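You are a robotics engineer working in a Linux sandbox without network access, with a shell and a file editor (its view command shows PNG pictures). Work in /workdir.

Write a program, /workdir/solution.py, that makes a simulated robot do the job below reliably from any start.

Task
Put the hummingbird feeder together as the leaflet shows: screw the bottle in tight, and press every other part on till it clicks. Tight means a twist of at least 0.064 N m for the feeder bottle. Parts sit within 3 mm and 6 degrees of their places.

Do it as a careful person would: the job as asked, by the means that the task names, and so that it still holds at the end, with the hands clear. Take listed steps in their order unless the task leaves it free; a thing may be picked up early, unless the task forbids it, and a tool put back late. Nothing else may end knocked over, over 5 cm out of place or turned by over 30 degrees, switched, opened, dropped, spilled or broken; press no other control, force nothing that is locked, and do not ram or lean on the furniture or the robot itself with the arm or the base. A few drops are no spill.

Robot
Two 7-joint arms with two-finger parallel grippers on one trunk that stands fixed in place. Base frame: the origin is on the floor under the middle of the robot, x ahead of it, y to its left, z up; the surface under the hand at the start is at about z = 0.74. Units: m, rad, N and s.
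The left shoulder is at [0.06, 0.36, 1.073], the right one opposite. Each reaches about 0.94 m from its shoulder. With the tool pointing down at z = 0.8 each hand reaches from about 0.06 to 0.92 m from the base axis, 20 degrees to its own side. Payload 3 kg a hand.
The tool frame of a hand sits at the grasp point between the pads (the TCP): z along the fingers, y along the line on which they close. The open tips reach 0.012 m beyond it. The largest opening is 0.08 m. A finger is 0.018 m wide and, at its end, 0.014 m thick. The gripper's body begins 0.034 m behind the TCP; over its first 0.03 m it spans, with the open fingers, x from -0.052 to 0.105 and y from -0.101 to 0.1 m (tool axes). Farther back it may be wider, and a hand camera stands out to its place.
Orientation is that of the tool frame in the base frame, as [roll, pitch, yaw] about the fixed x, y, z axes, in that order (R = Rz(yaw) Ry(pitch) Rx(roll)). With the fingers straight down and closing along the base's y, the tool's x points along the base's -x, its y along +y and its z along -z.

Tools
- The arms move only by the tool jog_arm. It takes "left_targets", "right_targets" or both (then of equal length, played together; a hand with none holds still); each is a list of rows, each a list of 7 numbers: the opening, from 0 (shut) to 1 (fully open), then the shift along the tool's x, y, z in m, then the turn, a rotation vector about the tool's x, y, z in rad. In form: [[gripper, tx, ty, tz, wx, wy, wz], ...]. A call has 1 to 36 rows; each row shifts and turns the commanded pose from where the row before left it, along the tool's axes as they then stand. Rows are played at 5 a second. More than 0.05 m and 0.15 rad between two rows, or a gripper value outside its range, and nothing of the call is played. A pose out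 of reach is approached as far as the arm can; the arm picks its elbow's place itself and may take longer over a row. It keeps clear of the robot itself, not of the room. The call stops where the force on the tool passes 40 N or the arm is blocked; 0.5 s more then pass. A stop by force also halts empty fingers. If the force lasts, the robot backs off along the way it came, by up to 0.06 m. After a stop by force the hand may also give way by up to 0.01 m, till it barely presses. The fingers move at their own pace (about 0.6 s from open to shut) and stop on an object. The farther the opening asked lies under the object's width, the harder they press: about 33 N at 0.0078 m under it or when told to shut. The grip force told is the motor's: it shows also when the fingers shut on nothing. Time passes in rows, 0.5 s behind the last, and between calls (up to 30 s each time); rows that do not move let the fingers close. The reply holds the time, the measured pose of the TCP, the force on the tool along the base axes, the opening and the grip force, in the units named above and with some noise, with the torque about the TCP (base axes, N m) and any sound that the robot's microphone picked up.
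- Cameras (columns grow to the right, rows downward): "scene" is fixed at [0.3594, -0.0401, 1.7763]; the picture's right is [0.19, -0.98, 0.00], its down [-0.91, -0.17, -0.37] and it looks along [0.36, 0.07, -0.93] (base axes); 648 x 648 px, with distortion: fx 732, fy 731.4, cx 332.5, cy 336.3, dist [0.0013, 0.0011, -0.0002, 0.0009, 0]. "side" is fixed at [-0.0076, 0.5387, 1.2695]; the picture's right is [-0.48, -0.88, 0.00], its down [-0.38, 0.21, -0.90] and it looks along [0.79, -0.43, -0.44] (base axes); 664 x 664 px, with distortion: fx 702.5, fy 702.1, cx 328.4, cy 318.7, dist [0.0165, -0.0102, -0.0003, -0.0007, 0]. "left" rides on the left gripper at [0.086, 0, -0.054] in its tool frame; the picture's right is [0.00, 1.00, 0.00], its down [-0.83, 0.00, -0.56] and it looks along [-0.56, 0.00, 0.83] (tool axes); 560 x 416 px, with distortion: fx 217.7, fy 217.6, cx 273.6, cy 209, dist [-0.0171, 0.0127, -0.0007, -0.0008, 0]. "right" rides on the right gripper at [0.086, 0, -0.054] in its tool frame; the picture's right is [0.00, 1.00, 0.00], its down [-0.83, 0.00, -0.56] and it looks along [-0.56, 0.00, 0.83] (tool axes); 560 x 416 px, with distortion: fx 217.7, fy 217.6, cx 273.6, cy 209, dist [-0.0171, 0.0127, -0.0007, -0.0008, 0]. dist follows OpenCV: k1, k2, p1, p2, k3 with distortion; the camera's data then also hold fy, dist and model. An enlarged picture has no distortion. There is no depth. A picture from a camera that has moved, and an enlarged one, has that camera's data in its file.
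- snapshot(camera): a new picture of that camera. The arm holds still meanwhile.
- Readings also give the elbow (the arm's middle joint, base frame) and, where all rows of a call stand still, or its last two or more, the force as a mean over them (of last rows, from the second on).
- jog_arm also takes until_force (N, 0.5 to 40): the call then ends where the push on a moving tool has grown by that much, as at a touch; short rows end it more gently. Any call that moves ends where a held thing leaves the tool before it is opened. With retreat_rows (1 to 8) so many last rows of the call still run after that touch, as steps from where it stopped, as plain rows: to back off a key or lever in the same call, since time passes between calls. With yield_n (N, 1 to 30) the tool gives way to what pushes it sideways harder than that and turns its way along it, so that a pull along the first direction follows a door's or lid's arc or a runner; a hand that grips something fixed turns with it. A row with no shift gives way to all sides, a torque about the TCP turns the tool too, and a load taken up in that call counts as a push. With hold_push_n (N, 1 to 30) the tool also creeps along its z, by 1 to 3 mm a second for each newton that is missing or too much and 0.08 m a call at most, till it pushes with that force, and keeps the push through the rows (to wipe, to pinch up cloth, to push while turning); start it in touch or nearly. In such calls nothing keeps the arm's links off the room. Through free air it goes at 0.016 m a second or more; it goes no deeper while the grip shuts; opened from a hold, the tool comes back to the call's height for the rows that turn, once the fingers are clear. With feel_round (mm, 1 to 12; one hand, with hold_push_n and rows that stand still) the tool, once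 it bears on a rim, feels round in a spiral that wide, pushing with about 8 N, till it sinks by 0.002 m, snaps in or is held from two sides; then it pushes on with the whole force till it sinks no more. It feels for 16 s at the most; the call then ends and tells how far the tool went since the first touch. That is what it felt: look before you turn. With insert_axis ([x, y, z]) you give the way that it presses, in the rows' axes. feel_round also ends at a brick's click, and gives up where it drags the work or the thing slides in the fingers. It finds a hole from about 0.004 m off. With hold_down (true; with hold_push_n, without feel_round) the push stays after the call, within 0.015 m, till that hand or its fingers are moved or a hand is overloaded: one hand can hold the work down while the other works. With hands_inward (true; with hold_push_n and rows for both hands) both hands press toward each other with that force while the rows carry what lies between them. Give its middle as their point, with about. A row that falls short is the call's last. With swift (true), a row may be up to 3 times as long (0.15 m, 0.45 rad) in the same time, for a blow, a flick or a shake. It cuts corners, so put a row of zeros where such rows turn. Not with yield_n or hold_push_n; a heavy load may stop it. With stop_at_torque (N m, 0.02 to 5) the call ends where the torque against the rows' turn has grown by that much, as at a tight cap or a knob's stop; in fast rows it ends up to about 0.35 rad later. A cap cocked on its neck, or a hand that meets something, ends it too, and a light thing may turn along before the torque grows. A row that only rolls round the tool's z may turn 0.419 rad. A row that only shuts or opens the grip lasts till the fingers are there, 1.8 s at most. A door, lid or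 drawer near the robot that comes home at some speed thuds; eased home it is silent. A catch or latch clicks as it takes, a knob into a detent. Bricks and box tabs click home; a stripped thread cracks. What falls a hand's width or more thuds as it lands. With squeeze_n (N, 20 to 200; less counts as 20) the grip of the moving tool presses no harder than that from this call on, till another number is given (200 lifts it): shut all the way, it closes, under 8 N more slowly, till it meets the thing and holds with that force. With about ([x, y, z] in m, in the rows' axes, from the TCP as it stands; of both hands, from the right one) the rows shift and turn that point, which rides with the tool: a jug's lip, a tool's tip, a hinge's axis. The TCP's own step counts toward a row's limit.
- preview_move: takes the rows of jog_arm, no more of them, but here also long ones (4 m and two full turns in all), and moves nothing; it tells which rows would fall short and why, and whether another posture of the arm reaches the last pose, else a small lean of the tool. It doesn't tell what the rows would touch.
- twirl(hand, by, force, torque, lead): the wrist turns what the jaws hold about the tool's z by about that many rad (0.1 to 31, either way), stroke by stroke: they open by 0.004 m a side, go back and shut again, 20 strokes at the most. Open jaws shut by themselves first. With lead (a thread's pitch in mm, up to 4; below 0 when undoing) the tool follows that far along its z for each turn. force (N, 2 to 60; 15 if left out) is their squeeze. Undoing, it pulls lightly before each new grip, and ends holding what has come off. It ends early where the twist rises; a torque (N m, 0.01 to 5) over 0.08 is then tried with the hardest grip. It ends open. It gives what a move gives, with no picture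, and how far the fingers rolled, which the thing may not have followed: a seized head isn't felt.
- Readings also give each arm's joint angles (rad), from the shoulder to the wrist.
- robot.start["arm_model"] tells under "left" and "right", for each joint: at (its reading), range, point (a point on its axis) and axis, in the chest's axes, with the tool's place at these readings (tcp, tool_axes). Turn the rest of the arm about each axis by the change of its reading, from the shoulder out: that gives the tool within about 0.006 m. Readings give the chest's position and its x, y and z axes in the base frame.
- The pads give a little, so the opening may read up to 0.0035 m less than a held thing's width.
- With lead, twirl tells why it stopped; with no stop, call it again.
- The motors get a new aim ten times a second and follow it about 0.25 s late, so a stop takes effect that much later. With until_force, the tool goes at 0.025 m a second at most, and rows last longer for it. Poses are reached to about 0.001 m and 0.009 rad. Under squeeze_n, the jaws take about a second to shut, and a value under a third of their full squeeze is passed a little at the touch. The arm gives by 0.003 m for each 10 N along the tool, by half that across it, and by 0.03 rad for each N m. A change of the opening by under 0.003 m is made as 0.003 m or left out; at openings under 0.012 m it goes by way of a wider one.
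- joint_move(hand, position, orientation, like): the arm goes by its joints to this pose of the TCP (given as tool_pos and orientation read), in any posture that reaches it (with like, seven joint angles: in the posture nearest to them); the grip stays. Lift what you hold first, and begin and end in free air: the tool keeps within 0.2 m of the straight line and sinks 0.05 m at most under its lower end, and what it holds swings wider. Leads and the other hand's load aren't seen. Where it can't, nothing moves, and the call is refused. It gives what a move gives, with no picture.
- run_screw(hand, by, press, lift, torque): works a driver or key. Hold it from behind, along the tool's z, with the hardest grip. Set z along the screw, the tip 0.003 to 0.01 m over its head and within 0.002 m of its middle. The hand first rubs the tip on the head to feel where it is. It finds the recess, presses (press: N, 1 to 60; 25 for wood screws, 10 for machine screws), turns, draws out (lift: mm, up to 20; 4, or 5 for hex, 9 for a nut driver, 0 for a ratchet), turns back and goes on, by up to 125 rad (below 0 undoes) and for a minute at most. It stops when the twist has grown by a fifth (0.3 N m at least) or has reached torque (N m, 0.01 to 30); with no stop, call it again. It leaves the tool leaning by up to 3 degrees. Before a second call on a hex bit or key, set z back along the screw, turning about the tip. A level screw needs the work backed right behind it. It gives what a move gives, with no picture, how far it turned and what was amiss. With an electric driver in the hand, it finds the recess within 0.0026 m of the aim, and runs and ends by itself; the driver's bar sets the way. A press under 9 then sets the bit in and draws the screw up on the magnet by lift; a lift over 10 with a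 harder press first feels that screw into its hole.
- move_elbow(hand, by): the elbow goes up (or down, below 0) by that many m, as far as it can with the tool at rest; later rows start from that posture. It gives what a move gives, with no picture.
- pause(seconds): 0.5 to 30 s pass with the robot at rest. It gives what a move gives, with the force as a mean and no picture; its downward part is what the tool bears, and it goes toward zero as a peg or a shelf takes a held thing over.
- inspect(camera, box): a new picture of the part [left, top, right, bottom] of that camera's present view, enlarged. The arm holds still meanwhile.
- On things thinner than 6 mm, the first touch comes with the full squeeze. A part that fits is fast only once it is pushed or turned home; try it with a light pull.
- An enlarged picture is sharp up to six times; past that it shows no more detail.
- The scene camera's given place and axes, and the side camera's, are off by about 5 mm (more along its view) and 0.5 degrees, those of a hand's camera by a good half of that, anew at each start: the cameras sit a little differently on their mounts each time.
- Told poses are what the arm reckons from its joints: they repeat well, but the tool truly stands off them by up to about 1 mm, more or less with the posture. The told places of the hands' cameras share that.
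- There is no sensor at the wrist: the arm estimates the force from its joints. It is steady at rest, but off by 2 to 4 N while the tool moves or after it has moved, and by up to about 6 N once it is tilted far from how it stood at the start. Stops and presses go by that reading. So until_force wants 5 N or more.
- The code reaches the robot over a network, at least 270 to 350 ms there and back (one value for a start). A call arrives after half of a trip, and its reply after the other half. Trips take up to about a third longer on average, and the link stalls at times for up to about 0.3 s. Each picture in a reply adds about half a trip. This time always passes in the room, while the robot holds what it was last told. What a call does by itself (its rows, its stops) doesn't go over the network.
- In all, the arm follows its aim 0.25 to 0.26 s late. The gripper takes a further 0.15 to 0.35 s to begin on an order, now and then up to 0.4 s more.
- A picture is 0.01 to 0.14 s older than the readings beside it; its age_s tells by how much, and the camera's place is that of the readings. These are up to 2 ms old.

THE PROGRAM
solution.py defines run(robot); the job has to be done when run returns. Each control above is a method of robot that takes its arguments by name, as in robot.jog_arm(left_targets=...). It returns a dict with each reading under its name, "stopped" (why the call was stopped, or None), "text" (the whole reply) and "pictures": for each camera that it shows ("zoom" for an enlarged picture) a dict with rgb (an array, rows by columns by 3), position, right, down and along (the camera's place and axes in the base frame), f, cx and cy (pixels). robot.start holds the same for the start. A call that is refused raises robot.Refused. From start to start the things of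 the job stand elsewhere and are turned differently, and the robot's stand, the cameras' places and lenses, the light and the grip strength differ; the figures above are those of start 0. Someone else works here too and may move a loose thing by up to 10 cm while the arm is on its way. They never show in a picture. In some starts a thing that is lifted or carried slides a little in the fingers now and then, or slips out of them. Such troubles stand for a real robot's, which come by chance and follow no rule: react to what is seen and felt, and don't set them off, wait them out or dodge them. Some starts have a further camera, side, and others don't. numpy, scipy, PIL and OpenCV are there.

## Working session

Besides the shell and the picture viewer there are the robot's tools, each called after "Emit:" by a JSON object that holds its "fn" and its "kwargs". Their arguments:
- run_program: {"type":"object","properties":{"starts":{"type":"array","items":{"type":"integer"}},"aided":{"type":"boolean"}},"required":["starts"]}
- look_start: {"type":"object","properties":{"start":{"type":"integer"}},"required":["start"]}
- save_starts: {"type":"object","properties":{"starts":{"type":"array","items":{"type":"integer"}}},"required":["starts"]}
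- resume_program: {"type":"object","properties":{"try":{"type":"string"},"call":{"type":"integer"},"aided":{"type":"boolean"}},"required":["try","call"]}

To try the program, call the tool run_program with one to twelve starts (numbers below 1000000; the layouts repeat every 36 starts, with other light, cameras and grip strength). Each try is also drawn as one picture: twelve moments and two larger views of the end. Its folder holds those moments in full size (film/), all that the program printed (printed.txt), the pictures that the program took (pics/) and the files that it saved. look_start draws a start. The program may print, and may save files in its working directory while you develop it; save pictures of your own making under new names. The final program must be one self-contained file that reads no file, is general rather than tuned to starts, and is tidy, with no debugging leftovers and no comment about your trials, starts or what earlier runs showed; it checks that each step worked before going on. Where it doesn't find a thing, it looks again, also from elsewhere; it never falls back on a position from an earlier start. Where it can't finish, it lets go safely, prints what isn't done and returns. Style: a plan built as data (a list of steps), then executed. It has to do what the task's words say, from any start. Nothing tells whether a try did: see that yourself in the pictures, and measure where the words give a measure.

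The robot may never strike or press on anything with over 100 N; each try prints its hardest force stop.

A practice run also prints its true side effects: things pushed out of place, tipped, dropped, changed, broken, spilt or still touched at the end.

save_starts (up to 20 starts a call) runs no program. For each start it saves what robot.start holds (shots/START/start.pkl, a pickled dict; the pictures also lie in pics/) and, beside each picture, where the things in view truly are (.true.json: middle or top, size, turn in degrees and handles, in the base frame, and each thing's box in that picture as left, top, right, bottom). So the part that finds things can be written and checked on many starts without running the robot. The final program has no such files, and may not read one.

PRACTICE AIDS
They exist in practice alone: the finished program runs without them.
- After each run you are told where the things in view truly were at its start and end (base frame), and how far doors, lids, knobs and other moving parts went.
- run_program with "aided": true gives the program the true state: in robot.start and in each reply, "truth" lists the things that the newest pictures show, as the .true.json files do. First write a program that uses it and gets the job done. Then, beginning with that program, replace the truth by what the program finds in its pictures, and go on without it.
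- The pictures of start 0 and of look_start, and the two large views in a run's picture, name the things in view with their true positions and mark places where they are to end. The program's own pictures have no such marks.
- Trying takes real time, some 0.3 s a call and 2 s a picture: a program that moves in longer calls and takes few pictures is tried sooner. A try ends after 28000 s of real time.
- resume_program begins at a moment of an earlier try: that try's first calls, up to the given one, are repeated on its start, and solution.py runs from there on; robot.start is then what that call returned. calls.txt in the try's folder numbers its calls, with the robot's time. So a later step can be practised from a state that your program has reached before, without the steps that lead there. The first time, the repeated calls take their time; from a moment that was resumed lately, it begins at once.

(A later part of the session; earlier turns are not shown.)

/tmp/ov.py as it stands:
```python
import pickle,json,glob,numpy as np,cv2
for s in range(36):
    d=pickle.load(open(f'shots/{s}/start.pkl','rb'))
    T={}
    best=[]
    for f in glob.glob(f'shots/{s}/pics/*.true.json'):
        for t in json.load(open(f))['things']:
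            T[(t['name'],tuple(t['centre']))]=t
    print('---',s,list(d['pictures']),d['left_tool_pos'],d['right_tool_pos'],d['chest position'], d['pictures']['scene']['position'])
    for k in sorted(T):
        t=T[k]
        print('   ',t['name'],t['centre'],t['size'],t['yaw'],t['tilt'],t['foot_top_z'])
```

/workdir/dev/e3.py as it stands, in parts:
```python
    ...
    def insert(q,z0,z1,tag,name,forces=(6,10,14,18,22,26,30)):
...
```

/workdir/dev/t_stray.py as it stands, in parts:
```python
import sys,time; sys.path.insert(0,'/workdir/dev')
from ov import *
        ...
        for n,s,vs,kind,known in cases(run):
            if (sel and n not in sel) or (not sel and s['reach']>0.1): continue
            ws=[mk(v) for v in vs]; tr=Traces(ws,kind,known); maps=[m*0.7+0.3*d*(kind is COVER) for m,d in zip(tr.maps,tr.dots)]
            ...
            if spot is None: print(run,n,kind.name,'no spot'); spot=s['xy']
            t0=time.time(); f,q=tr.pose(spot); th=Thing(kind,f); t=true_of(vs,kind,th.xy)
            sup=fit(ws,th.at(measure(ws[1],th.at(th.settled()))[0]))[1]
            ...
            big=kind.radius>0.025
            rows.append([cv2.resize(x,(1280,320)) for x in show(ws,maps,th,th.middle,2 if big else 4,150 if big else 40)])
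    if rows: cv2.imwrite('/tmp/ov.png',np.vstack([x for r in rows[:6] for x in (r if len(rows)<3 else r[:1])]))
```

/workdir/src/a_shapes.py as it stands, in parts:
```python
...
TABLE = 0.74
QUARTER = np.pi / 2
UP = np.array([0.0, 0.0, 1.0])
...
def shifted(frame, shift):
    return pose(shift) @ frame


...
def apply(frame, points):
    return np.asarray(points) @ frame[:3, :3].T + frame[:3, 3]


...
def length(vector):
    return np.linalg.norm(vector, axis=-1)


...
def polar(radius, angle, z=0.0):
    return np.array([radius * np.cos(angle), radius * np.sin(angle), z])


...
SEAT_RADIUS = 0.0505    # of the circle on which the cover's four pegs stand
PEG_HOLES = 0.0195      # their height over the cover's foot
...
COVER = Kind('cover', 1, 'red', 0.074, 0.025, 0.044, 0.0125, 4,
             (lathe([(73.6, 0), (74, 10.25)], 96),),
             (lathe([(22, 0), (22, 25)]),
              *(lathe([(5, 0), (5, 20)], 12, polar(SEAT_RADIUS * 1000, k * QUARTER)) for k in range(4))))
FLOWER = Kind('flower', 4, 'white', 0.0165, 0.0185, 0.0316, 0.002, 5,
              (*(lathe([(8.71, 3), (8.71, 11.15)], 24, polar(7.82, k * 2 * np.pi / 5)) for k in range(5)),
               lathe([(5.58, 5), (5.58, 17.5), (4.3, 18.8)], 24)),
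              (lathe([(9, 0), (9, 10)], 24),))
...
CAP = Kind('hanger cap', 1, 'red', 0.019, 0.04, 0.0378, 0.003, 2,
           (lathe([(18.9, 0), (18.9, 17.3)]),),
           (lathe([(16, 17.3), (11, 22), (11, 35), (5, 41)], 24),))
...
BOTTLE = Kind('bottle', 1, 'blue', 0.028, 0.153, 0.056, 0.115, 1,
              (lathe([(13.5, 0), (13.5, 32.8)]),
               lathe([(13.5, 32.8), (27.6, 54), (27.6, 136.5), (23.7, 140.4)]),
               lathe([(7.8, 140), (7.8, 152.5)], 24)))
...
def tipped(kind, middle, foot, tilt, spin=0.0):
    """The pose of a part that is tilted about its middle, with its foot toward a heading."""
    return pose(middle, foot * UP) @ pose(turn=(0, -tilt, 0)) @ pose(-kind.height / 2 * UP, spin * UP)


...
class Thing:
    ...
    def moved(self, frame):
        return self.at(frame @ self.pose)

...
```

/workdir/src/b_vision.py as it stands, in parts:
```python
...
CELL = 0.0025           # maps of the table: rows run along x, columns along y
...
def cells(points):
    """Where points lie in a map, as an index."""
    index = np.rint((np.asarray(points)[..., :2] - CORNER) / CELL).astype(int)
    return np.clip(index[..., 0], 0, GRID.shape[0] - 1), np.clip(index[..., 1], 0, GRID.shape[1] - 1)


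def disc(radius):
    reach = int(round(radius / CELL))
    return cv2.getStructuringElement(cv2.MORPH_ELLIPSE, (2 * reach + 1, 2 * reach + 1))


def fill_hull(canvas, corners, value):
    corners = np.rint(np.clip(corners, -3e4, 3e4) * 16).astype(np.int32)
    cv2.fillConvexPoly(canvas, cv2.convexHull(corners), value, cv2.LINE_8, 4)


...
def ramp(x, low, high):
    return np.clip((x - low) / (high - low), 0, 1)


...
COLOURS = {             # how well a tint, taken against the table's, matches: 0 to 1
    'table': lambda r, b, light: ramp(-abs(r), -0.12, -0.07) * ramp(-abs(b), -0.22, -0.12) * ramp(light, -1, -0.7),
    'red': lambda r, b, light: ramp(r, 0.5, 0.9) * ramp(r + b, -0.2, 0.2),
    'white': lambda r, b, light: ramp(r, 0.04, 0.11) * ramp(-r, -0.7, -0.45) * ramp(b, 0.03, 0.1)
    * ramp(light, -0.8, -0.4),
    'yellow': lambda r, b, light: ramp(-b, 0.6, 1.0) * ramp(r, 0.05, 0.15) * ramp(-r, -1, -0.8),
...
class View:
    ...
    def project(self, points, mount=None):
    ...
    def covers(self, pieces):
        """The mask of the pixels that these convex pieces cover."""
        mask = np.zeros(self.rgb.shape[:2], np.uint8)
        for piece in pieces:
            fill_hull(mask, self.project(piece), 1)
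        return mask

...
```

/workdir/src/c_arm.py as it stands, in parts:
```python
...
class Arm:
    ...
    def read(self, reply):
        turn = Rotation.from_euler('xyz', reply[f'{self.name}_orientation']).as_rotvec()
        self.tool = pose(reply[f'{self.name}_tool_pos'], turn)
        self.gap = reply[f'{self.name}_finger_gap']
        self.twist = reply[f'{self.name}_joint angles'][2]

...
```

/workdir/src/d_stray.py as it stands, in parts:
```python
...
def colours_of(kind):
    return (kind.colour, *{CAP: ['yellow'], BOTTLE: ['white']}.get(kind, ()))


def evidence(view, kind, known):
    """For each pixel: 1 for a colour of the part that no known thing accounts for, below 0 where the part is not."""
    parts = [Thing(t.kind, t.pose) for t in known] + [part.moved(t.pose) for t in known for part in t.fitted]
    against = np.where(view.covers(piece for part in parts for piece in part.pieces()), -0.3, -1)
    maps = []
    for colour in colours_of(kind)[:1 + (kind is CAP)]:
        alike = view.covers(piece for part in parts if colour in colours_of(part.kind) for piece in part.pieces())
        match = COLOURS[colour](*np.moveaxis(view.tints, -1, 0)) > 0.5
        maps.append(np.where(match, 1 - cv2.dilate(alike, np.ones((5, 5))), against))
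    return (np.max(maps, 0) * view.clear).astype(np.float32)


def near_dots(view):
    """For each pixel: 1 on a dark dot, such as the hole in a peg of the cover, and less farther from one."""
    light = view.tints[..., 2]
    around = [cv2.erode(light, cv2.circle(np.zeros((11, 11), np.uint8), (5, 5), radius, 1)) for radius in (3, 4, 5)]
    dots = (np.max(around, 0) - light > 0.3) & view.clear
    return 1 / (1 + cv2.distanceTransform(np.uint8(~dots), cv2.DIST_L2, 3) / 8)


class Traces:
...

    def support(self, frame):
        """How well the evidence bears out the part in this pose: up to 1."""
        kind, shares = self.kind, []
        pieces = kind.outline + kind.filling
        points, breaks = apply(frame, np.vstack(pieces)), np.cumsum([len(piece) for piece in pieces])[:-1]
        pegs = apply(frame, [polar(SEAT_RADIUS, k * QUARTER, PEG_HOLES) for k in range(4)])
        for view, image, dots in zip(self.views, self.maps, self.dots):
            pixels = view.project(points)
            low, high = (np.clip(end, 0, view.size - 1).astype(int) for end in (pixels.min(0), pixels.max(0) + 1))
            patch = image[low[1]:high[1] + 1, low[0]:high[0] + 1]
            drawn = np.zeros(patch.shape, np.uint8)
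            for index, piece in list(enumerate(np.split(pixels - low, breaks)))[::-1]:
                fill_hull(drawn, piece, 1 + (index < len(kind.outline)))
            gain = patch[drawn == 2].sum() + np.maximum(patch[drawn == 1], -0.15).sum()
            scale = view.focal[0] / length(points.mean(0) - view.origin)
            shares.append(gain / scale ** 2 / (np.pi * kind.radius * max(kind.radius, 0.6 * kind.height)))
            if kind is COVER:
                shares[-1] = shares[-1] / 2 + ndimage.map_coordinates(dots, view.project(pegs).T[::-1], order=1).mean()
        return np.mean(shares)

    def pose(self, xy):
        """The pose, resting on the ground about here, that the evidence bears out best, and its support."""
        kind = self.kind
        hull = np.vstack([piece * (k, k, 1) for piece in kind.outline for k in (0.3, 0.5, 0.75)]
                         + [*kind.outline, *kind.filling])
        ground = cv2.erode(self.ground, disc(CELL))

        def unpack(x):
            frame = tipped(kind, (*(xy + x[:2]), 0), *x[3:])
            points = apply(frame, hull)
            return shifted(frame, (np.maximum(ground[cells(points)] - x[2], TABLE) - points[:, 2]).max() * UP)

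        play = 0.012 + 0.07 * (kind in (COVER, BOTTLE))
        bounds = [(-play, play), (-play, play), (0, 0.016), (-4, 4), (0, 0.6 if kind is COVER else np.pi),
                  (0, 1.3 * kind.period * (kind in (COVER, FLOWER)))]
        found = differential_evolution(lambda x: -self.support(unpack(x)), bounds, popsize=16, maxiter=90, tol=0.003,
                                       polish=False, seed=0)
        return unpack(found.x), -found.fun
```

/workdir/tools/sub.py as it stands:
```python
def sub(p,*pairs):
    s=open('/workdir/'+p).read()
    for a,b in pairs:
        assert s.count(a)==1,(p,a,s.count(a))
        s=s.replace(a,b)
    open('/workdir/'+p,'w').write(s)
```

```bash
cd /workdir; cat tools/lg.sh; for r in 027_start23 027_start5; do echo == $r; grep -E "INJECT|tracked|pose support|MAKE|setback|done|  holds| put |RECOVER" runs/$r/log.txt | cut -c1-150 | grep -v "RECOVER \[\]" | sed -n '18,200p'; done
```

```text
#!/bin/bash
# lg.sh run from to : compact log between call numbers
awk -v a=$2 -v b=$3 '{match($0,/#[0-9]+/); n=substr($0,RSTART+1,RLENGTH-1)+0; if(n>=a&&n<=b)print}' /workdir/runs/$1/log.txt | grep -v "heldfit\|touch from\|search \[\]\|RECOVER \[\]" | sed "s/the force on the tool changed by as much as w//;s/^\[[0-9]*s #/#/;s/  */ /g;s/'until_force'/uf/;s/'hold_push_n'/hp/" | cut -c1-${4:-190}
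== 027_start23
[323s #151]  put cover [0.7208 0.3096]
[346s #165]    pose support 1.35
[346s #165]   tracked cover z 0.752 tilt 0 rests True 0.94 err=[0.3 0.6] z=[0.74, 0.765] tilt=0
[376s #175]   holds 0.043 at [ 0.0108 -0.0199 24.7997] lean 0 spin -1.67
[379s #177]   INJECT seat cover
[382s #179] setback (press the cover on): injected drop of the cover (seat)
[412s #196]    pose support 1.02
[412s #196]   tracked cover z 0.770 tilt 0 rests False 0.25 err=[0.1 0.3] z=[0.758, 0.783] tilt=0
[436s #201]   holds 0.0428 at [-0.3333 -0.0347 24.6796] lean 0 spin -0.76
[447s #206]  put cover [0.7199 0.3098]
[473s #220]    pose support 1.35
[473s #220]   tracked cover z 0.752 tilt 0 rests True 0.95 err=[0.1 0.9] z=[0.74, 0.765] tilt=0
[500s #230]   holds 0.0434 at [ 0.0303 -0.0199 24.4006] lean 0 spin -1.44
[524s #243] done: press the cover on
[544s #252]   holds 0.0306 at [-0.3244 -0.0147 14.1973] lean 0 spin -0.36
[548s #254]   INJECT near flower
[550s #256] setback (press flower 1 on): injected drop of the flower (near)
[579s #272]    pose support 0.77
[579s #272]   tracked flower z 0.777 tilt 152 rests False 0.29 err=[1.2 0.3] z=[0.758, 0.796] tilt=149
[599s #277]   holds 0.0304 at [-5.0241 -0.0148  0.1524] lean 21 spin 1.20
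[612s #282]  put flower [0.7   0.276]
[640s #298]    pose support 0.45
[640s #298]   tracked flower z 0.755 tilt 95 rests False 0.43 err=[ 0.1 -4.2] z=[0.735, 0.775] tilt=90
[656s #303]   holds 0.0308 at [ 4.5067 -0.      8.9617] lean 49 spin -0.69
[669s #308]  put flower [0.7029 0.27  ]
[691s #322]    pose support 0.71
[691s #322]   tracked flower z 0.750 tilt 150 rests False 0.59 err=[0.1 0.7] z=[0.732, 0.768] tilt=148
[710s #327]   holds 0.0306 at [-5.6041 -0.0102  0.249 ] lean 21 spin 0.90
[723s #332]  put flower [0.7    0.2756]
[751s #348]    pose support 0.55
[751s #348]   tracked flower z 0.756 tilt 92 rests False 0.4 err=[ 0.5 -4.2] z=[0.735, 0.775] tilt=90
[767s #353]   holds 0.0308 at [ 3.4849 -0.0137  9.7961] lean 49 spin -0.61
[780s #358]  put flower [0.7037 0.27  ]
[802s #372]    pose support 0.71
[802s #372]   tracked flower z 0.750 tilt 150 rests False 0.55 err=[0.5 0.1] z=[0.732, 0.768] tilt=148
[820s #377]   holds 0.0306 at [-5.1819 -0.0001  0.6387] lean 21 spin 0.92
[834s #382]  put flower [0.7    0.2762]
[861s #398]    pose support 0.56
[861s #398]   tracked flower z 0.756 tilt 94 rests False 0.37 err=[ 0.3 -4.1] z=[0.735, 0.775] tilt=90
[877s #403]   holds 0.0307 at [ 3.9906 -0.0065  9.7323] lean 49 spin -0.62
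[890s #408]  put flower [0.7035 0.27  ]
[890s #408]   RECOVER [('flower', [0.699, 0.279, 0.755], 90)]
[903s #416]   holds 0.0306 at [-0.3852  0.0147 14.0979] lean 0 spin 1.63
[907s #418]   INJECT tip flower
[910s #420] setback (press flower 1 on): injected drop of the flower (tip)
[949s #440]    pose support -0.57
[1012s #470]    pose support 0.72
[1012s #470]   tracked flower z 0.750 tilt 150 rests False 0.59 err=[0.5 0.9] z=[0.732, 0.768] tilt=148
[1031s #475]   holds 0.0306 at [-5.1398  0.0287  0.2122] lean 21 spin 0.97
[1044s #480]  put flower [0.7    0.2759]
[1071s #496]    pose support 0.55
[1071s #496]   tracked flower z 0.756 tilt 93 rests False 0.4 err=[ 0.8 -3.9] z=[0.735, 0.775] tilt=90
[1088s #501]   holds 0.0308 at [ 3.3539  0.0359 10.0981] lean 49 spin -0.60
[1101s #506]  put flower [0.7041 0.27  ]
[1123s #520]    pose support 0.71
[1123s #520]   tracked flower z 0.750 tilt 150 rests False 0.51 err=[ 0.9 -0.1] z=[0.732, 0.768] tilt=148
[1143s #525]   holds 0.0306 at [-5.0401  0.0109  0.883 ] lean 21 spin 0.95
[1156s #530]  put flower [0.7    0.2765]
[1184s #546]    pose support 0.54
[1184s #546]   tracked flower z 0.756 tilt 87 rests False 0.37 err=[0.  0.2] z=[0.735, 0.775] tilt=90
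[1200s #551]   holds 0.0306 at [-7.4601  0.0147  7.3631] lean 21 spin -0.64
[1212s #556]  put flower [0.7    0.2734]
[1237s #570]    pose support 0.83
[1237s #570]   tracked flower z 0.749 tilt 0 rests True 0.98 err=[-0.   0.2] z=[0.74, 0.758] tilt=0
[1237s #570]   RECOVER [('flower', [-0.713, 0.429, 0.01], 147)]
[1260s #580]   holds 0.0306 at [ 0.1874 -0.0147 14.0005] lean 0 spin -1.29
[1264s #582]   INJECT seat flower
[1266s #584] setback (press flower 1 on): injected drop of the flower (seat)
[1303s #604]    pose support 0.92
[1303s #604]   tracked flower z 0.773 tilt 180 rests False 0.29 err=[0.5 0.3] z=[0.768, 0.787] tilt=0
[1318s #609]   holds 0.0296 at [-0.1261  0.005   0.2298] lean 14 spin -1.86
[1330s #614]  put flower [0.7242 0.2572]
[1359s #630]    pose support 0.85
[1359s #630]   tracked flower z 0.749 tilt 0 rests True 0.99 err=[0.3 0.3] z=[0.74, 0.758] tilt=0
[1359s #630]   RECOVER [('flower', [-0.713, 0.429, 0.01], 147)]
[1382s #640]   holds 0.0306 at [-0.0281  0.0332 13.802 ] lean 0 spin -1.56
[1396s #649] done: press flower 1 on
[1411s #657]   holds 0.0306 at [ 0.6755 -0.0332 13.999 ] lean 0 spin -1.59
[1415s #659]   INJECT far flower
[1418s #661] setback (press flower 2 on): injected drop of the flower (far)
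[1444s #676]    pose support 0.45
[1444s #676]   tracked flower z 0.756 tilt 90 rests False 0.42 err=[-0.3  0.3] z=[0.735, 0.775] tilt=90
[1460s #681]   holds 0.0205 at [-3.6405  8.0188  5.3098] lean 14 spin -2.52
[1474s #686]  put flower [0.6    0.2737]
[1496s #698]    pose support 0.55
[1496s #698]   tracked flower z 0.756 tilt 88 rests False 0.45 err=[ 0.5 -0. ] z=[0.734, 0.776] tilt=90
[1515s #703]   holds 0.0306 at [-7.2505 -0.0134  8.1425] lean 21 spin 0.76
[1528s #708]  put flower [0.5979 0.2937]
[1555s #724]    pose support 0.82
[1555s #724]   tracked flower z 0.749 tilt 0 rests True 0.99 err=[-0.1  0.2] z=[0.74, 0.758] tilt=0
[1555s #724]   RECOVER [('flower', [-0.713, 0.429, 0.01], 147)]
[1577s #734]   holds 0.0306 at [-0.0967  0.0038 14.4001] lean 0 spin -1.38
[1594s #744] done: press flower 2 on
[1616s #755]   holds 0.0165 at [-0.0174 -0.0131 13.8006] lean 0 spin -1.20
[1619s #757]   INJECT near bee guard
[1622s #759] setback (press bee guard 1 on): injected drop of the bee guard (near)
[1624s #760]   RECOVER [('flower', [-0.713, 0.429, 0.01], 147)]
[1637s #768]   holds 0.0169 at [-0.0338  0.0049 13.8003] lean 0 spin -0.87
[1639s #770]   INJECT tip bee guard
[1642s #772] setback (press bee guard 1 on): injected drop of the bee guard (tip)
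[1666s #787]    pose support 0.60
[1666s #787]   tracked bee guard z 0.748 tilt 0 rests True 0.92 err=[-0.2  0.1] z=[0.74, 0.756] tilt=0
[1666s #787]   RECOVER [(' guard', [0.797, 0.138, 0.749], 90), ('flower', [-0.713, 0.429, 0.01], 147)]
[1689s #797]   holds 0.017 at [-0.0617  0.0461 13.8978] lean 0 spin 0.45
[1693s #799]   INJECT seat bee guard
[1696s #801] setback (press bee guard 1 on): injected drop of the bee guard (seat)
[1726s #817]    pose support 0.65
[1726s #817]   tracked bee guard z 0.750 tilt 145 rests False 0.41 err=[3.9 2.6] z=[0.737, 0.759] tilt=150
[1726s #817]   MAKE ROOM
[1752s #828]   holds 0.0434 at [ 0.1303  0.1384 42.0989] lean 0 spin 0.59
[1762s #833]  put dish [ 0.63 -0.02]
[1762s #833]   RECOVER [(' guard', [0.797, 0.138, 0.749], 90), (' guard', [0.699, 0.105, 0.748], 150), ('flower', [-0.713, 0.429, 0.01], 147)]
[1780s #842]   holds 0.0163 at [ 0.0108  0.0131 14.5997] lean 0 spin -0.16
[1797s #852] done: press bee guard 1 on
[1811s #860]   holds 0.0166 at [-0.0722 -0.0296 13.7012] lean 0 spin 0.44
[1814s #862]   INJECT far bee guard
[1817s #864] setback (press bee guard 2 on): injected drop of the bee guard (far)
[1849s #882]    pose support 1.04
[1849s #882]   tracked bee guard z 0.768 tilt 178 rests False 0.0 err=[0.1 0.4] z=[0.767, 0.783] tilt=0
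[1849s #882]   MAKE ROOM
[1884s #898]   holds 0.0428 at [-0.1497  0.0334 42.001 ] lean 0 spin -0.68
[1896s #903]  put dish [ 0.69 -0.37]
[1896s #903]   RECOVER [(' guard', [0.797, 0.138, 0.749], 90), (' guard', [0.699, 0.105, 0.748], 150), ('flower', [-0.713, 0.429, 0.01], 147)]
[1902s #906] setback (press bee guard 2 on): the bee guard is not as it was
[1935s #924]    pose support -0.05
[2097s #1004]    pose support -0.59
[2164s #1038]    pose support 0.99
[2164s #1038]   tracked bee guard z 0.769 tilt 175 rests False 0.0 err=[-0.9  0.1] z=[0.767, 0.783] tilt=0
[2164s #1038]   MAKE ROOM
[2193s #1051]   holds 0.0428 at [-0.1117 -0.0964 42.298 ] lean 0 spin -0.12
[2204s #1056]  put dish [ 0.63 -0.08]
[2204s #1056]   RECOVER [(' guard', [0.797, 0.138, 0.749], 90), (' guard', [0.699, 0.105, 0.748], 150), ('flower', [-0.713, 0.429, 0.01], 147)]
[2225s #1067]   holds 0.0181 at [ 0.22   -0.0214 14.1978] lean 0 spin 1.07
[2254s #1075] setback (press bee guard 2 on): the bee guard did not go onto its seat
[2267s #1081]  put bee guard [0.5805 0.1098]
[2267s #1081]   RECOVER [(' guard', [0.621, -0.026, 0.824], 92), (' guard', [0.699, 0.105, 0.748], 150), ('flower', [-0.713, 0.429, 0.01], 147)]
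[2281s #1091]   holds 0.0166 at [-0.5731  0.0131 14.8007] lean 0 spin -0.35
[2309s #1099] setback (press bee guard 2 on): the bee guard did not go onto its seat
[2322s #1105]  put bee guard [0.5799 0.1088]
[2322s #1105]   RECOVER [(' guard', [0.626, -0.027, 0.824], 88), (' guard', [0.699, 0.105, 0.748], 150), ('flower', [-0.713, 0.429, 0.01], 147)]
[2336s #1115]   holds 0.0168 at [ 0.2938  0.0049 13.2997] lean 0 spin -0.86
[2363s #1123] setback (press bee guard 2 on): the bee guard did not go onto its seat
[2376s #1129]  put bee guard [0.5804 0.1093]
[2376s #1129]   RECOVER [(' guard', [0.632, -0.032, 0.825], 90), (' guard', [0.699, 0.105, 0.748], 150), ('flower', [-0.713, 0.429, 0.01], 147)]
[2396s #1138]   holds 0.0169 at [ 0.6445  0.0049 14.2014] lean 0 spin -1.26
[2458s #1169] setback (press bee guard 2 on): the bee guard did not click onto its seat
[2482s #1184]    pose support 1.19
[2482s #1184]   tracked bee guard z 0.769 tilt 176 rests False 0.0 err=[-0.9  0.2] z=[0.767, 0.783] tilt=0
[2482s #1184]   MAKE ROOM
[2515s #1199]   holds 0.0426 at [ 0.2079  0.0124 41.7998] lean 0 spin -0.68
[2525s #1204]  put dish [ 0.69 -0.37]
[2545s #1216]    pose support 0.70
[2545s #1216]   tracked bee guard z 0.752 tilt 0 rests True 0.74 err=[ 0.8 -0.7] z=[0.735, 0.761] tilt=150
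[2545s #1216]   RECOVER [(' guard', [0.639, -0.014, 0.748], 150), (' guard', [0.699, 0.105, 0.748], 150), ('flower', [-0.713, 0.429, 0.01], 147)]
[2559s #1219] done: let go of everything
[2559s #1219] not done: press bee guard 2 on; take the hands away
== 027_start5
[257s #121]  put cover [ 0.6196 -0.6502]
[280s #135]    pose support 1.09
[280s #135]   tracked cover z 0.752 tilt 0 rests True 0.85 err=[1.1 0.6] z=[0.74, 0.765] tilt=0
[310s #145]   holds 0.0429 at [-0.3264 -0.0199 24.6008] lean 0 spin 1.32
[313s #147]   INJECT seat cover
[316s #149] setback (press the cover on): injected drop of the cover (seat)
[343s #164]    pose support 0.88
[343s #164]   tracked cover z 0.771 tilt 1 rests False 0.25 err=[0.3 0.2] z=[0.758, 0.783] tilt=0
[365s #169]   holds 0.0433 at [ 0.5575 -0.023  24.2932] lean 0 spin 1.55
[376s #174]  put cover [ 0.7601 -0.3102]
[404s #190]    pose support 1.12
[404s #190]   tracked cover z 0.752 tilt 0 rests True 0.82 err=[0.4 0.6] z=[0.74, 0.765] tilt=0
[429s #198]   holds 0.0429 at [ 0.0768  0.0199 24.2998] lean 0 spin 1.18
[452s #211] done: press the cover on
[466s #219]   holds 0.0307 at [-0.0412 -0.0332 13.5993] lean 0 spin 1.42
[470s #221]   INJECT near flower
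[472s #223] setback (press flower 1 on): injected drop of the flower (near)
[506s #241]    pose support 0.92
[506s #241]   tracked flower z 0.776 tilt 165 rests False 0.3 err=[1.8 1.9] z=[0.765, 0.794] tilt=18
[527s #247]   holds 0.0311 at [-2.7342 -1.1643 -1.2938] lean 21 spin -2.26
[545s #253]  put flower [ 0.6632 -0.6355]
[576s #270]    pose support 0.41
[576s #270]   tracked flower z 0.757 tilt 84 rests False 0.43 err=[0.1 1.2] z=[0.735, 0.775] tilt=90
[592s #275]   holds 0.0307 at [ 3.8859  0.018  10.6198] lean 42 spin 1.63
[605s #280]  put flower [ 0.6835 -0.63  ]
[635s #298]    pose support 0.78
[635s #298]   tracked flower z 0.750 tilt 0 rests True 0.95 err=[0.7 1. ] z=[0.74, 0.759] tilt=0
[655s #306]   holds 0.0307 at [ 0.1472 -0.0147 13.7003] lean 0 spin 1.26
[658s #308]   INJECT tip flower
[661s #310] setback (press flower 1 on): injected drop of the flower (tip)
[698s #330]    pose support 1.05
[698s #330]   tracked flower z 0.756 tilt 47 rests False 0.0 err=[41.3 94.6] z=[0.74, 0.758] tilt=0
[713s #334] setback (press flower 1 on): the fingers did not close on the flower
[737s #348]    pose support 1.17
[737s #348]   tracked flower z 0.750 tilt 151 rests False 0.0 err=[-66.4  52.9] z=[0.74, 0.758] tilt=0
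[750s #352] setback (press flower 1 on): the fingers did not close on the flower
[788s #373]    pose support 1.25
[788s #373]   tracked flower z 0.752 tilt 25 rests False 0.0 err=[-22.2 106.5] z=[0.74, 0.758] tilt=0
[803s #377] setback (press flower 1 on): the fingers did not close on the flower
[874s #417]    pose support -0.60
[977s #468]    pose support 1.39
[977s #468]   tracked flower z 0.755 tilt 41 rests False 0.0 err=[ 63.4 -25.4] z=[0.74, 0.758] tilt=0
[1012s #483]   holds 0.0307 at [-0.0466  0.0147 13.9996] lean 0 spin -1.01
[1014s #485]   INJECT seat flower
[1017s #487] setback (press flower 1 on): injected drop of the flower (seat)
[1043s #504]    pose support 0.95
[1043s #504]   tracked flower z 0.774 tilt 178 rests False 0.36 err=[0.7 0.8] z=[0.768, 0.787] tilt=0
[1063s #509]   holds 0.03 at [-0.1731 -0.2969  0.3025] lean 21 spin -1.47
[1077s #514]  put flower [ 0.66   -0.6389]
[1106s #530]    pose support 0.33
[1171s #563]    pose support 0.18
[1209s #580]    pose support -0.03
[1282s #613]    pose support 0.40
[1316s #628]    pose support -0.61
[1376s #658]    pose support 0.67
[1376s #658]   tracked flower z 0.758 tilt 71 rests False 0.0 err=[34.9  2.7] z=[0.74, 0.758] tilt=0
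[1390s #662] setback (press flower 1 on): the fingers did not close on the flower
[1422s #682]    pose support 0.54
[1422s #682]   tracked flower z 0.757 tilt 73 rests False 0.0 err=[-26.2  54.1] z=[0.74, 0.758] tilt=0
[1437s #686] setback (press flower 1 on): the fingers did not close on the flower
[1470s #706]    pose support 1.14
[1470s #706]   tracked flower z 0.752 tilt 22 rests False 0.0 err=[-93.  13.] z=[0.74, 0.758] tilt=0
[1484s #710] setback (press flower 1 on): the fingers did not close on the flower
[1515s #728]    pose support 1.29
[1515s #728]   tracked flower z 0.753 tilt 32 rests False 0.0 err=[-50.   73.5] z=[0.74, 0.758] tilt=0
[1544s #740]   holds 0.0307 at [ 0.117  -0.0332 14.0013] lean 0 spin 0.11
[1563s #750] done: press flower 1 on
[1581s #760]   holds 0.0307 at [ 0.0137 -0.0517 13.9999] lean 0 spin -0.94
[1584s #762]   INJECT far flower
[1587s #764] setback (press flower 2 on): injected drop of the flower (far)
[1611s #777]    pose support 0.71
[1611s #777]   tracked flower z 0.760 tilt 140 rests False 0.25 err=[ 2.4 -0.1] z=[0.755, 0.775] tilt=3
[1627s #782]   holds 0.03 at [-6.3407 -1.5618  0.0174] lean 21 spin 2.36
[1639s #787]  put flower [ 0.7621 -0.3337]
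[1665s #801]    pose support 0.80
[1665s #801]   tracked flower z 0.750 tilt 0 rests True 0.95 err=[0.3 1.5] z=[0.74, 0.758] tilt=0
[1665s #801]   RECOVER [('flower', [0.656, -0.631, 0.755], 90)]
[1682s #809]   holds 0.0307 at [-0.3634  0.0147 13.8003] lean 0 spin 1.65
[1700s #819] done: press flower 2 on
[1713s #827]   holds 0.0166 at [-0.0292  0.0049 14.0001] lean 0 spin 0.01
[1717s #829]   INJECT near bee guard
[1720s #831] setback (press bee guard 1 on): injected drop of the bee guard (near)
[1722s #832]   RECOVER [('flower', [0.656, -0.631, 0.755], 90)]
[1734s #840]   holds 0.0166 at [ 0.7896  0.0131 14.5958] lean 0 spin -0.87
[1737s #842]   INJECT tip bee guard
[1740s #844] setback (press bee guard 1 on): injected drop of the bee guard (tip)
[1750s #847]   RECOVER [(' guard', [0.669, -0.492, 0.748], 152), ('flower', [0.656, -0.631, 0.755], 90)]
[1769s #857]   holds 0.0548 at [89.8767  0.024   4.3285] lean 0 spin 1.42
[1779s #862]  put bottle [ 0.38 -0.57]
[1794s #870]   holds 0.0166 at [ 2.277  -0.0458 15.0355] lean 7 spin -0.93
[1805s #875]  put bee guard [ 0.5798 -0.7897]
[1819s #885]   holds 0.0166 at [ 0.4482 -0.0049 13.6993] lean 0 spin -1.14
[1823s #887]   INJECT seat bee guard
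[1826s #889] setback (press bee guard 1 on): injected drop of the bee guard (seat)
[1828s #890]   RECOVER [(' guard', [0.669, -0.492, 0.748], 152), ('flower', [0.656, -0.631, 0.755], 90), (' guard', [0.498, -0.344, 0.748], 118)]
[1832s #893] setback (press bee guard 1 on): the bee guard is not as it was
[1857s #908]    pose support -0.13
[1934s #945]    pose support 0.71
[1934s #945]   tracked bee guard z 0.749 tilt 158 rests False 0.41 err=[ 0.8 -1.7] z=[0.735, 0.761] tilt=151
[1934s #945]   MAKE ROOM
[1961s #958]   holds 0.0189 at [ 0.4045 -0.0461 14.2047] lean 0 spin -1.08
[1972s #963]  put bee guard [ 0.6196 -0.21  ]
[1990s #974]   holds 0.0429 at [ 0.0415  0.0754 42.0004] lean 0 spin -0.57
[1999s #979]  put dish [ 0.56 -0.4 ]
[1999s #979]   RECOVER [(' guard', [0.669, -0.492, 0.748], 151), ('flower', [0.656, -0.631, 0.755], 90), (' guard', [0.618, -0.209, 0.748], 118)]
[2012s #987]   holds 0.0189 at [ 0.4132 -0.0034 14.5008] lean 0 spin -1.05
[2018s #991] setback (press bee guard 1 on): the right arm stopped in row 5 (right hand): the force on the tool changed by as much as was asked; the c
[2030s #997]  put bee guard [ 0.7569 -0.4301]
[2030s #997]   RECOVER [(' guard', [0.67, -0.491, 0.748], 150), ('flower', [0.656, -0.631, 0.755], 90), (' guard', [0.603, -0.421, 0.824], 118)]
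[2040s #1005]   holds 0.0189 at [ 0.2073  0.0296 14.2017] lean 0 spin -0.68
[2044s #1007]   INJECT far bee guard
[2047s #1009] setback (press bee guard 1 on): injected drop of the bee guard (far)
[2049s #1010]   RECOVER [(' guard', [0.67, -0.491, 0.748], 150), ('flower', [0.656, -0.631, 0.755], 90), (' guard', [0.758, -0.429, 0.748], 118)]
[2053s #1011] done: let go of everything
[2053s #1011] not done: press bee guard 1 on; press bee guard 2 on; take the hands away
```

```bash
cd /workdir; grep "stray?" runs/027_start5/log.txt | sed -n '8,32p' | cut -c1-60 | tr '\n' ';'; python3 dev/t_stray.py 027_start5:330,530,658,945 027_start23:298,882
```

```text
[576s #270]   stray? flower [ 0.6632 -0.6355] 0.82;[635s #298]   stray? flower [ 0.6835 -0.63  ] 0.82;[698s #330]   stray? flower [ 0.6638 -0.1602] 0.82;[737s #348]   stray? flower [ 0.7043 -0.0884] 0.82;[788s #373]   stray? flower [ 0.7436 -0.0271] 0.82;[874s #417]   stray? flower [0.7878 0.0265] 0.82;[910s #434]   stray? flower [0.7878 0.0265] 1.00;[945s #451]   stray? flower [ 0.8  -0.25] 1.00;[977s #468]   stray? flower [ 0.8606 -0.1512] 0.82;[1043s #504]   stray? flower [ 0.6519 -0.4633] 0.86;[1106s #530]   stray? flower [ 0.66   -0.6389] 0.82;[1141s #547]   stray? flower [ 0.66   -0.6389] 1.00;[1171s #563]   stray? flower [ 0.6442 -0.4169] 0.85;[1209s #580]   stray? flower [ 0.6433 -0.3719] 0.82;[1257s #601]   stray? flower [ 0.48 -0.73] 1.00;[1282s #613]   stray? flower [ 0.5497 -0.4595] 0.85;[1316s #628]   stray? flower [ 0.4634 -0.4956] 0.82;[1346s #642]   stray? flower [ 0.64 -0.41] 1.00;[1376s #658]   stray? flower [ 0.7156 -0.2648] 0.82;[1422s #682]   stray? flower [ 0.6979 -0.1803] 0.82;[1470s #706]   stray? flower [ 0.7208 -0.1339] 0.82;[1515s #728]   stray? flower [ 0.717 -0.067] 0.82;[1611s #777]   stray?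 flower [ 0.6844 -0.4088] 0.83;[1665s #801]   stray? flower [ 0.7621 -0.3337] 0.82;[1857s #908]   stray? bee guard [ 0.51   -0.6375] 0.83;027_start5 330 flower 3s q 1.05 rest 0.00 tilt 47 true 0 [41.3 94.6  7.3]
027_start5 530 flower 4s q 0.33 rest 0.40 tilt 101 true 90 [ 0.1 -3.   1.2]
027_start5 658 flower 3s q 0.67 rest 0.00 tilt 71 true 0 [34.9  2.7  8.6]
027_start5 945 bee guard 2s q 0.71 rest 0.41 tilt 158 true 151 [ 0.8 -1.7  0.5]
027_start23 298 flower 3s q 0.45 rest 0.43 tilt 95 true 90 [ 0.1 -4.2  0.5]
027_start23 882 bee guard 1s q 1.04 rest 0.00 tilt 178 true 0 [ 0.1  0.4 -6.9]
```

View /tmp/ov.png

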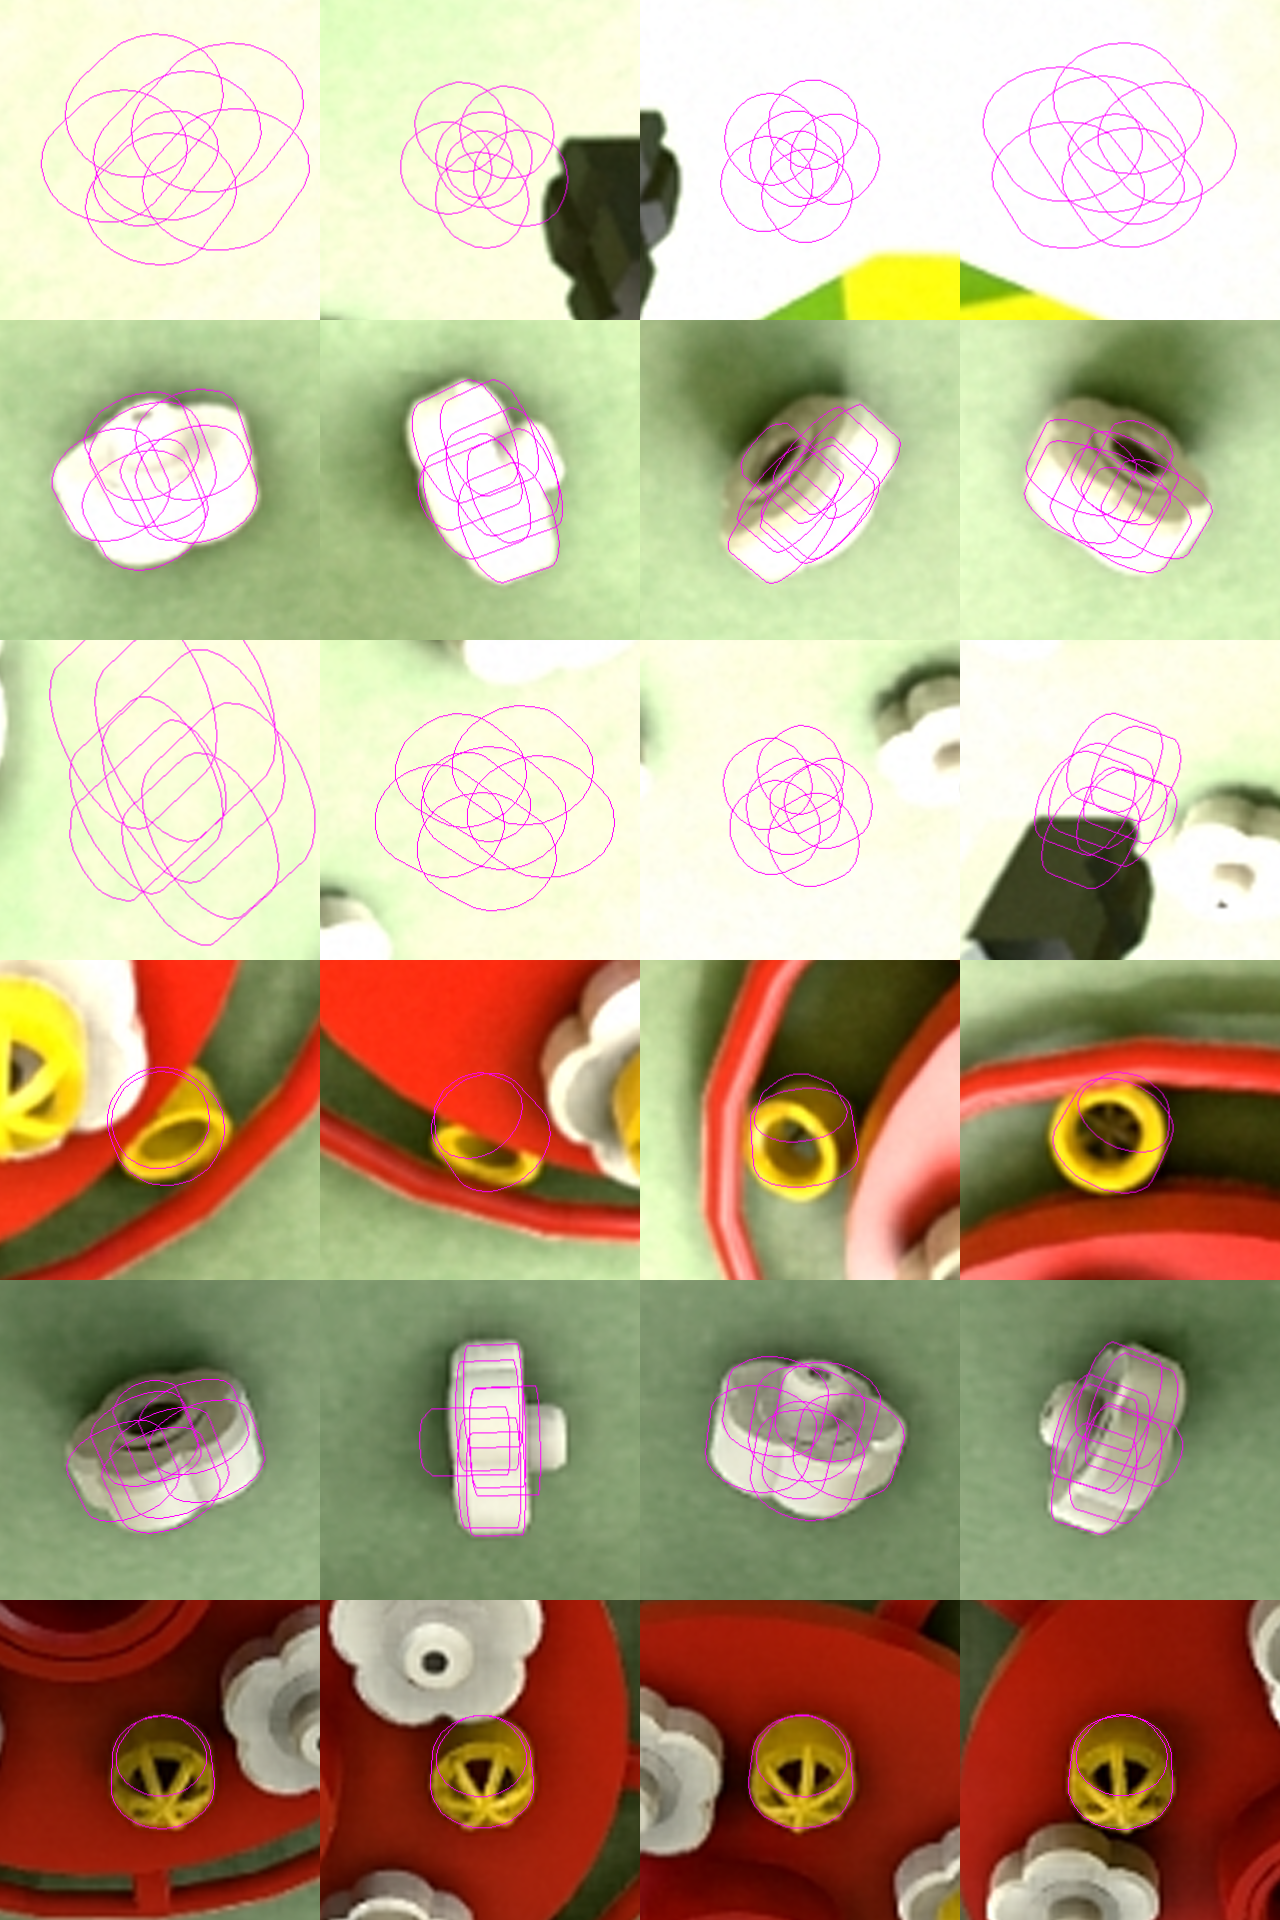

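```bash
cd /workdir; python3 - <<'E'
import sys; sys.path.insert(0,'tools')
from sub import sub
s=open('src/d_stray.py').read()
a=s.index('def evidence('); b=s.index('def near_dots(')
s=s[:a]+'''def evidence(view, kind, known):
    """For each pixel: 1 for a colour of the part that no known thing accounts for, below 0 where the part is not."""
    parts = [Thing(t.kind, t.pose) for t in known] + [part.moved(t.pose) for t in known for part in t.fitted]
    against = np.where(view.covers(piece for part in parts for piece in part.pieces()), -0.3, -1)
    tints, maps = np.moveaxis(view.tints, -1, 0), []
    for colour in colours_of(kind)[:1 + (kind is CAP)]:
        alike = view.covers(piece for part in parts if colour in colours_of(part.kind) for piece in part.pieces())
        match = COLOURS[colour](*tints)
        if colour == 'white':       # in the shade it takes on the green of the table
            match = np.maximum(match, ramp(tints[0], 0.03, 0.08) * ramp(-tints[0], -0.4, -0.3) * ramp(tints[1], -0.2, -0.1))
        maps.append(np.where(match > 0.5, 1 - cv2.dilate(alike, np.ones((5, 5))), against))
    return (np.max(maps, 0) * view.clear).astype(np.float32)


'''+s[b:]
a=s.index('    def support(')
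s=s[:a]+'''    def support(self, frame):
        """How well the evidence bears out the part in this pose, and nothing more of its colour round it: up to 1."""
        kind, shares = self.kind, []
        pieces = kind.outline + kind.filling
        points, breaks = apply(frame, np.vstack(pieces)), np.cumsum([len(piece) for piece in pieces])[:-1]
        pegs = apply(frame, [polar(SEAT_RADIUS, k * QUARTER, PEG_HOLES) for k in range(4)])
        for view, image, dots in zip(self.views, self.maps, self.dots):
            pixels = view.project(points)
            scale = view.focal[0] / length(points.mean(0) - view.origin)
            ends = (pixels.min(0) - 0.008 * scale, pixels.max(0) + 0.008 * scale)
            low, high = (np.clip(end, 0, view.size - 1).astype(int) for end in ends)
            patch = image[low[1]:high[1] + 1, low[0]:high[0] + 1]
            drawn = np.zeros(patch.shape, np.uint8)
            for index, piece in list(enumerate(np.split(pixels - low, breaks)))[::-1]:
                fill_hull(drawn, piece, 1 + (index < len(kind.outline)))
            gain = patch[drawn == 2].sum() + np.maximum(patch[drawn == 1], -0.15).sum()
            gain -= np.maximum(patch[drawn == 0], 0).sum()
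            shares.append(gain / scale ** 2 / (np.pi * kind.radius * max(kind.radius, 0.6 * kind.height)))
            if kind is COVER:
                shares[-1] = shares[-1] / 2 + ndimage.map_coordinates(dots, view.project(pegs).T[::-1], order=1).mean()
        return np.mean(shares)

    def pose(self, xy, likely_axis):
        """The pose about here that the evidence bears out best, and its support.

        Outlines hardly tell a part's top from its foot, so poses are preferred in which it rests on the ground
        without toppling, and with its axis as is likely.
        """
        kind = self.kind
        hull = np.vstack([piece * (k, k, 1) for piece in kind.outline for k in (0.3, 0.5, 0.75)]
                         + [*kind.outline, *kind.filling])
        ground = cv2.erode(self.ground, disc(CELL))

        def dropped(x, y, sunk, foot, tilt, spin):
            frame = tipped(kind, (*(xy + (x, y)), 0), foot, tilt, spin)
            points = apply(frame, hull)
            return shifted(frame, (np.maximum(ground[cells(points)] - sunk, TABLE) - points[:, 2]).max() * UP)

        def misfit(x):
            frames = [dropped(*x[:4], x[4] + sway, x[5]) for sway in (0, -0.2, 0.2)]
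            heights = [apply(frame, 0.4 * kind.height * UP)[2] for frame in frames]
            topples = np.clip((heights[0] - min(heights)) / 0.001, 0, 1) * (kind is not COVER)
            return 0.15 * topples + 8 * x[2] - 0.04 * frames[0][:3, 2] @ likely_axis - self.support(frames[0])

        play = 0.012 + 0.07 * (kind in (COVER, BOTTLE))
        spin = (0, 1.3 * kind.period * (kind in (COVER, FLOWER)))
        tilts = [(0, 0.6)] if kind is COVER else [(0, 1.1), (1.1, 2.1), (2.1, np.pi)]
        found = [differential_evolution(misfit, [(-play, play), (-play, play), (0, 0.016), feet, tilt, spin],
                                        popsize=8 + 8 * (kind is COVER), maxiter=80, tol=0.003, polish=False, seed=0)
                 for tilt in tilts for feet in ((-2, 2), (1.2, 5.2))]
        frame = dropped(*min(found, key=lambda result: result.fun).x)
        return frame, self.support(frame)
'''
open('src/d_stray.py','w').write(s)
sub('dev/t_stray.py',("tr.pose(spot)","tr.pose(spot,UP)"),
 ("th.middle,2 if big","th.middle,2 if big"),
 ("if (sel and n not in sel) or (not sel and s['reach']>0.1): continue","if (sel and n not in sel) or (not sel and (s['reach']>0.1 or (kind is COVER)!=bool(os.environ.get('COVER')))): continue"),
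 ("import sys,time;","import sys,time,os;"),
 ("(x if len(rows)<3 else r[:1])","(x if len(rows)<3 else r[:1])") if False else ("len(rows)<3","len(rows)<4"))
E
python3 dev/t_stray.py 027_start5:530,945 027_start23:298
```

```text
027_start5 530 flower 17s q 0.63 rest 0.39 tilt 92 true 90 [ 0.4 -4.3  1.2]
027_start5 945 bee guard 16s q 0.26 rest 0.42 tilt 75 true 151 [ 2.5 -3.7  5.9]
027_start23 298 flower 17s q 0.60 rest 0.41 tilt 86 true 90 [ 0.4 -0.2  0.8]
```

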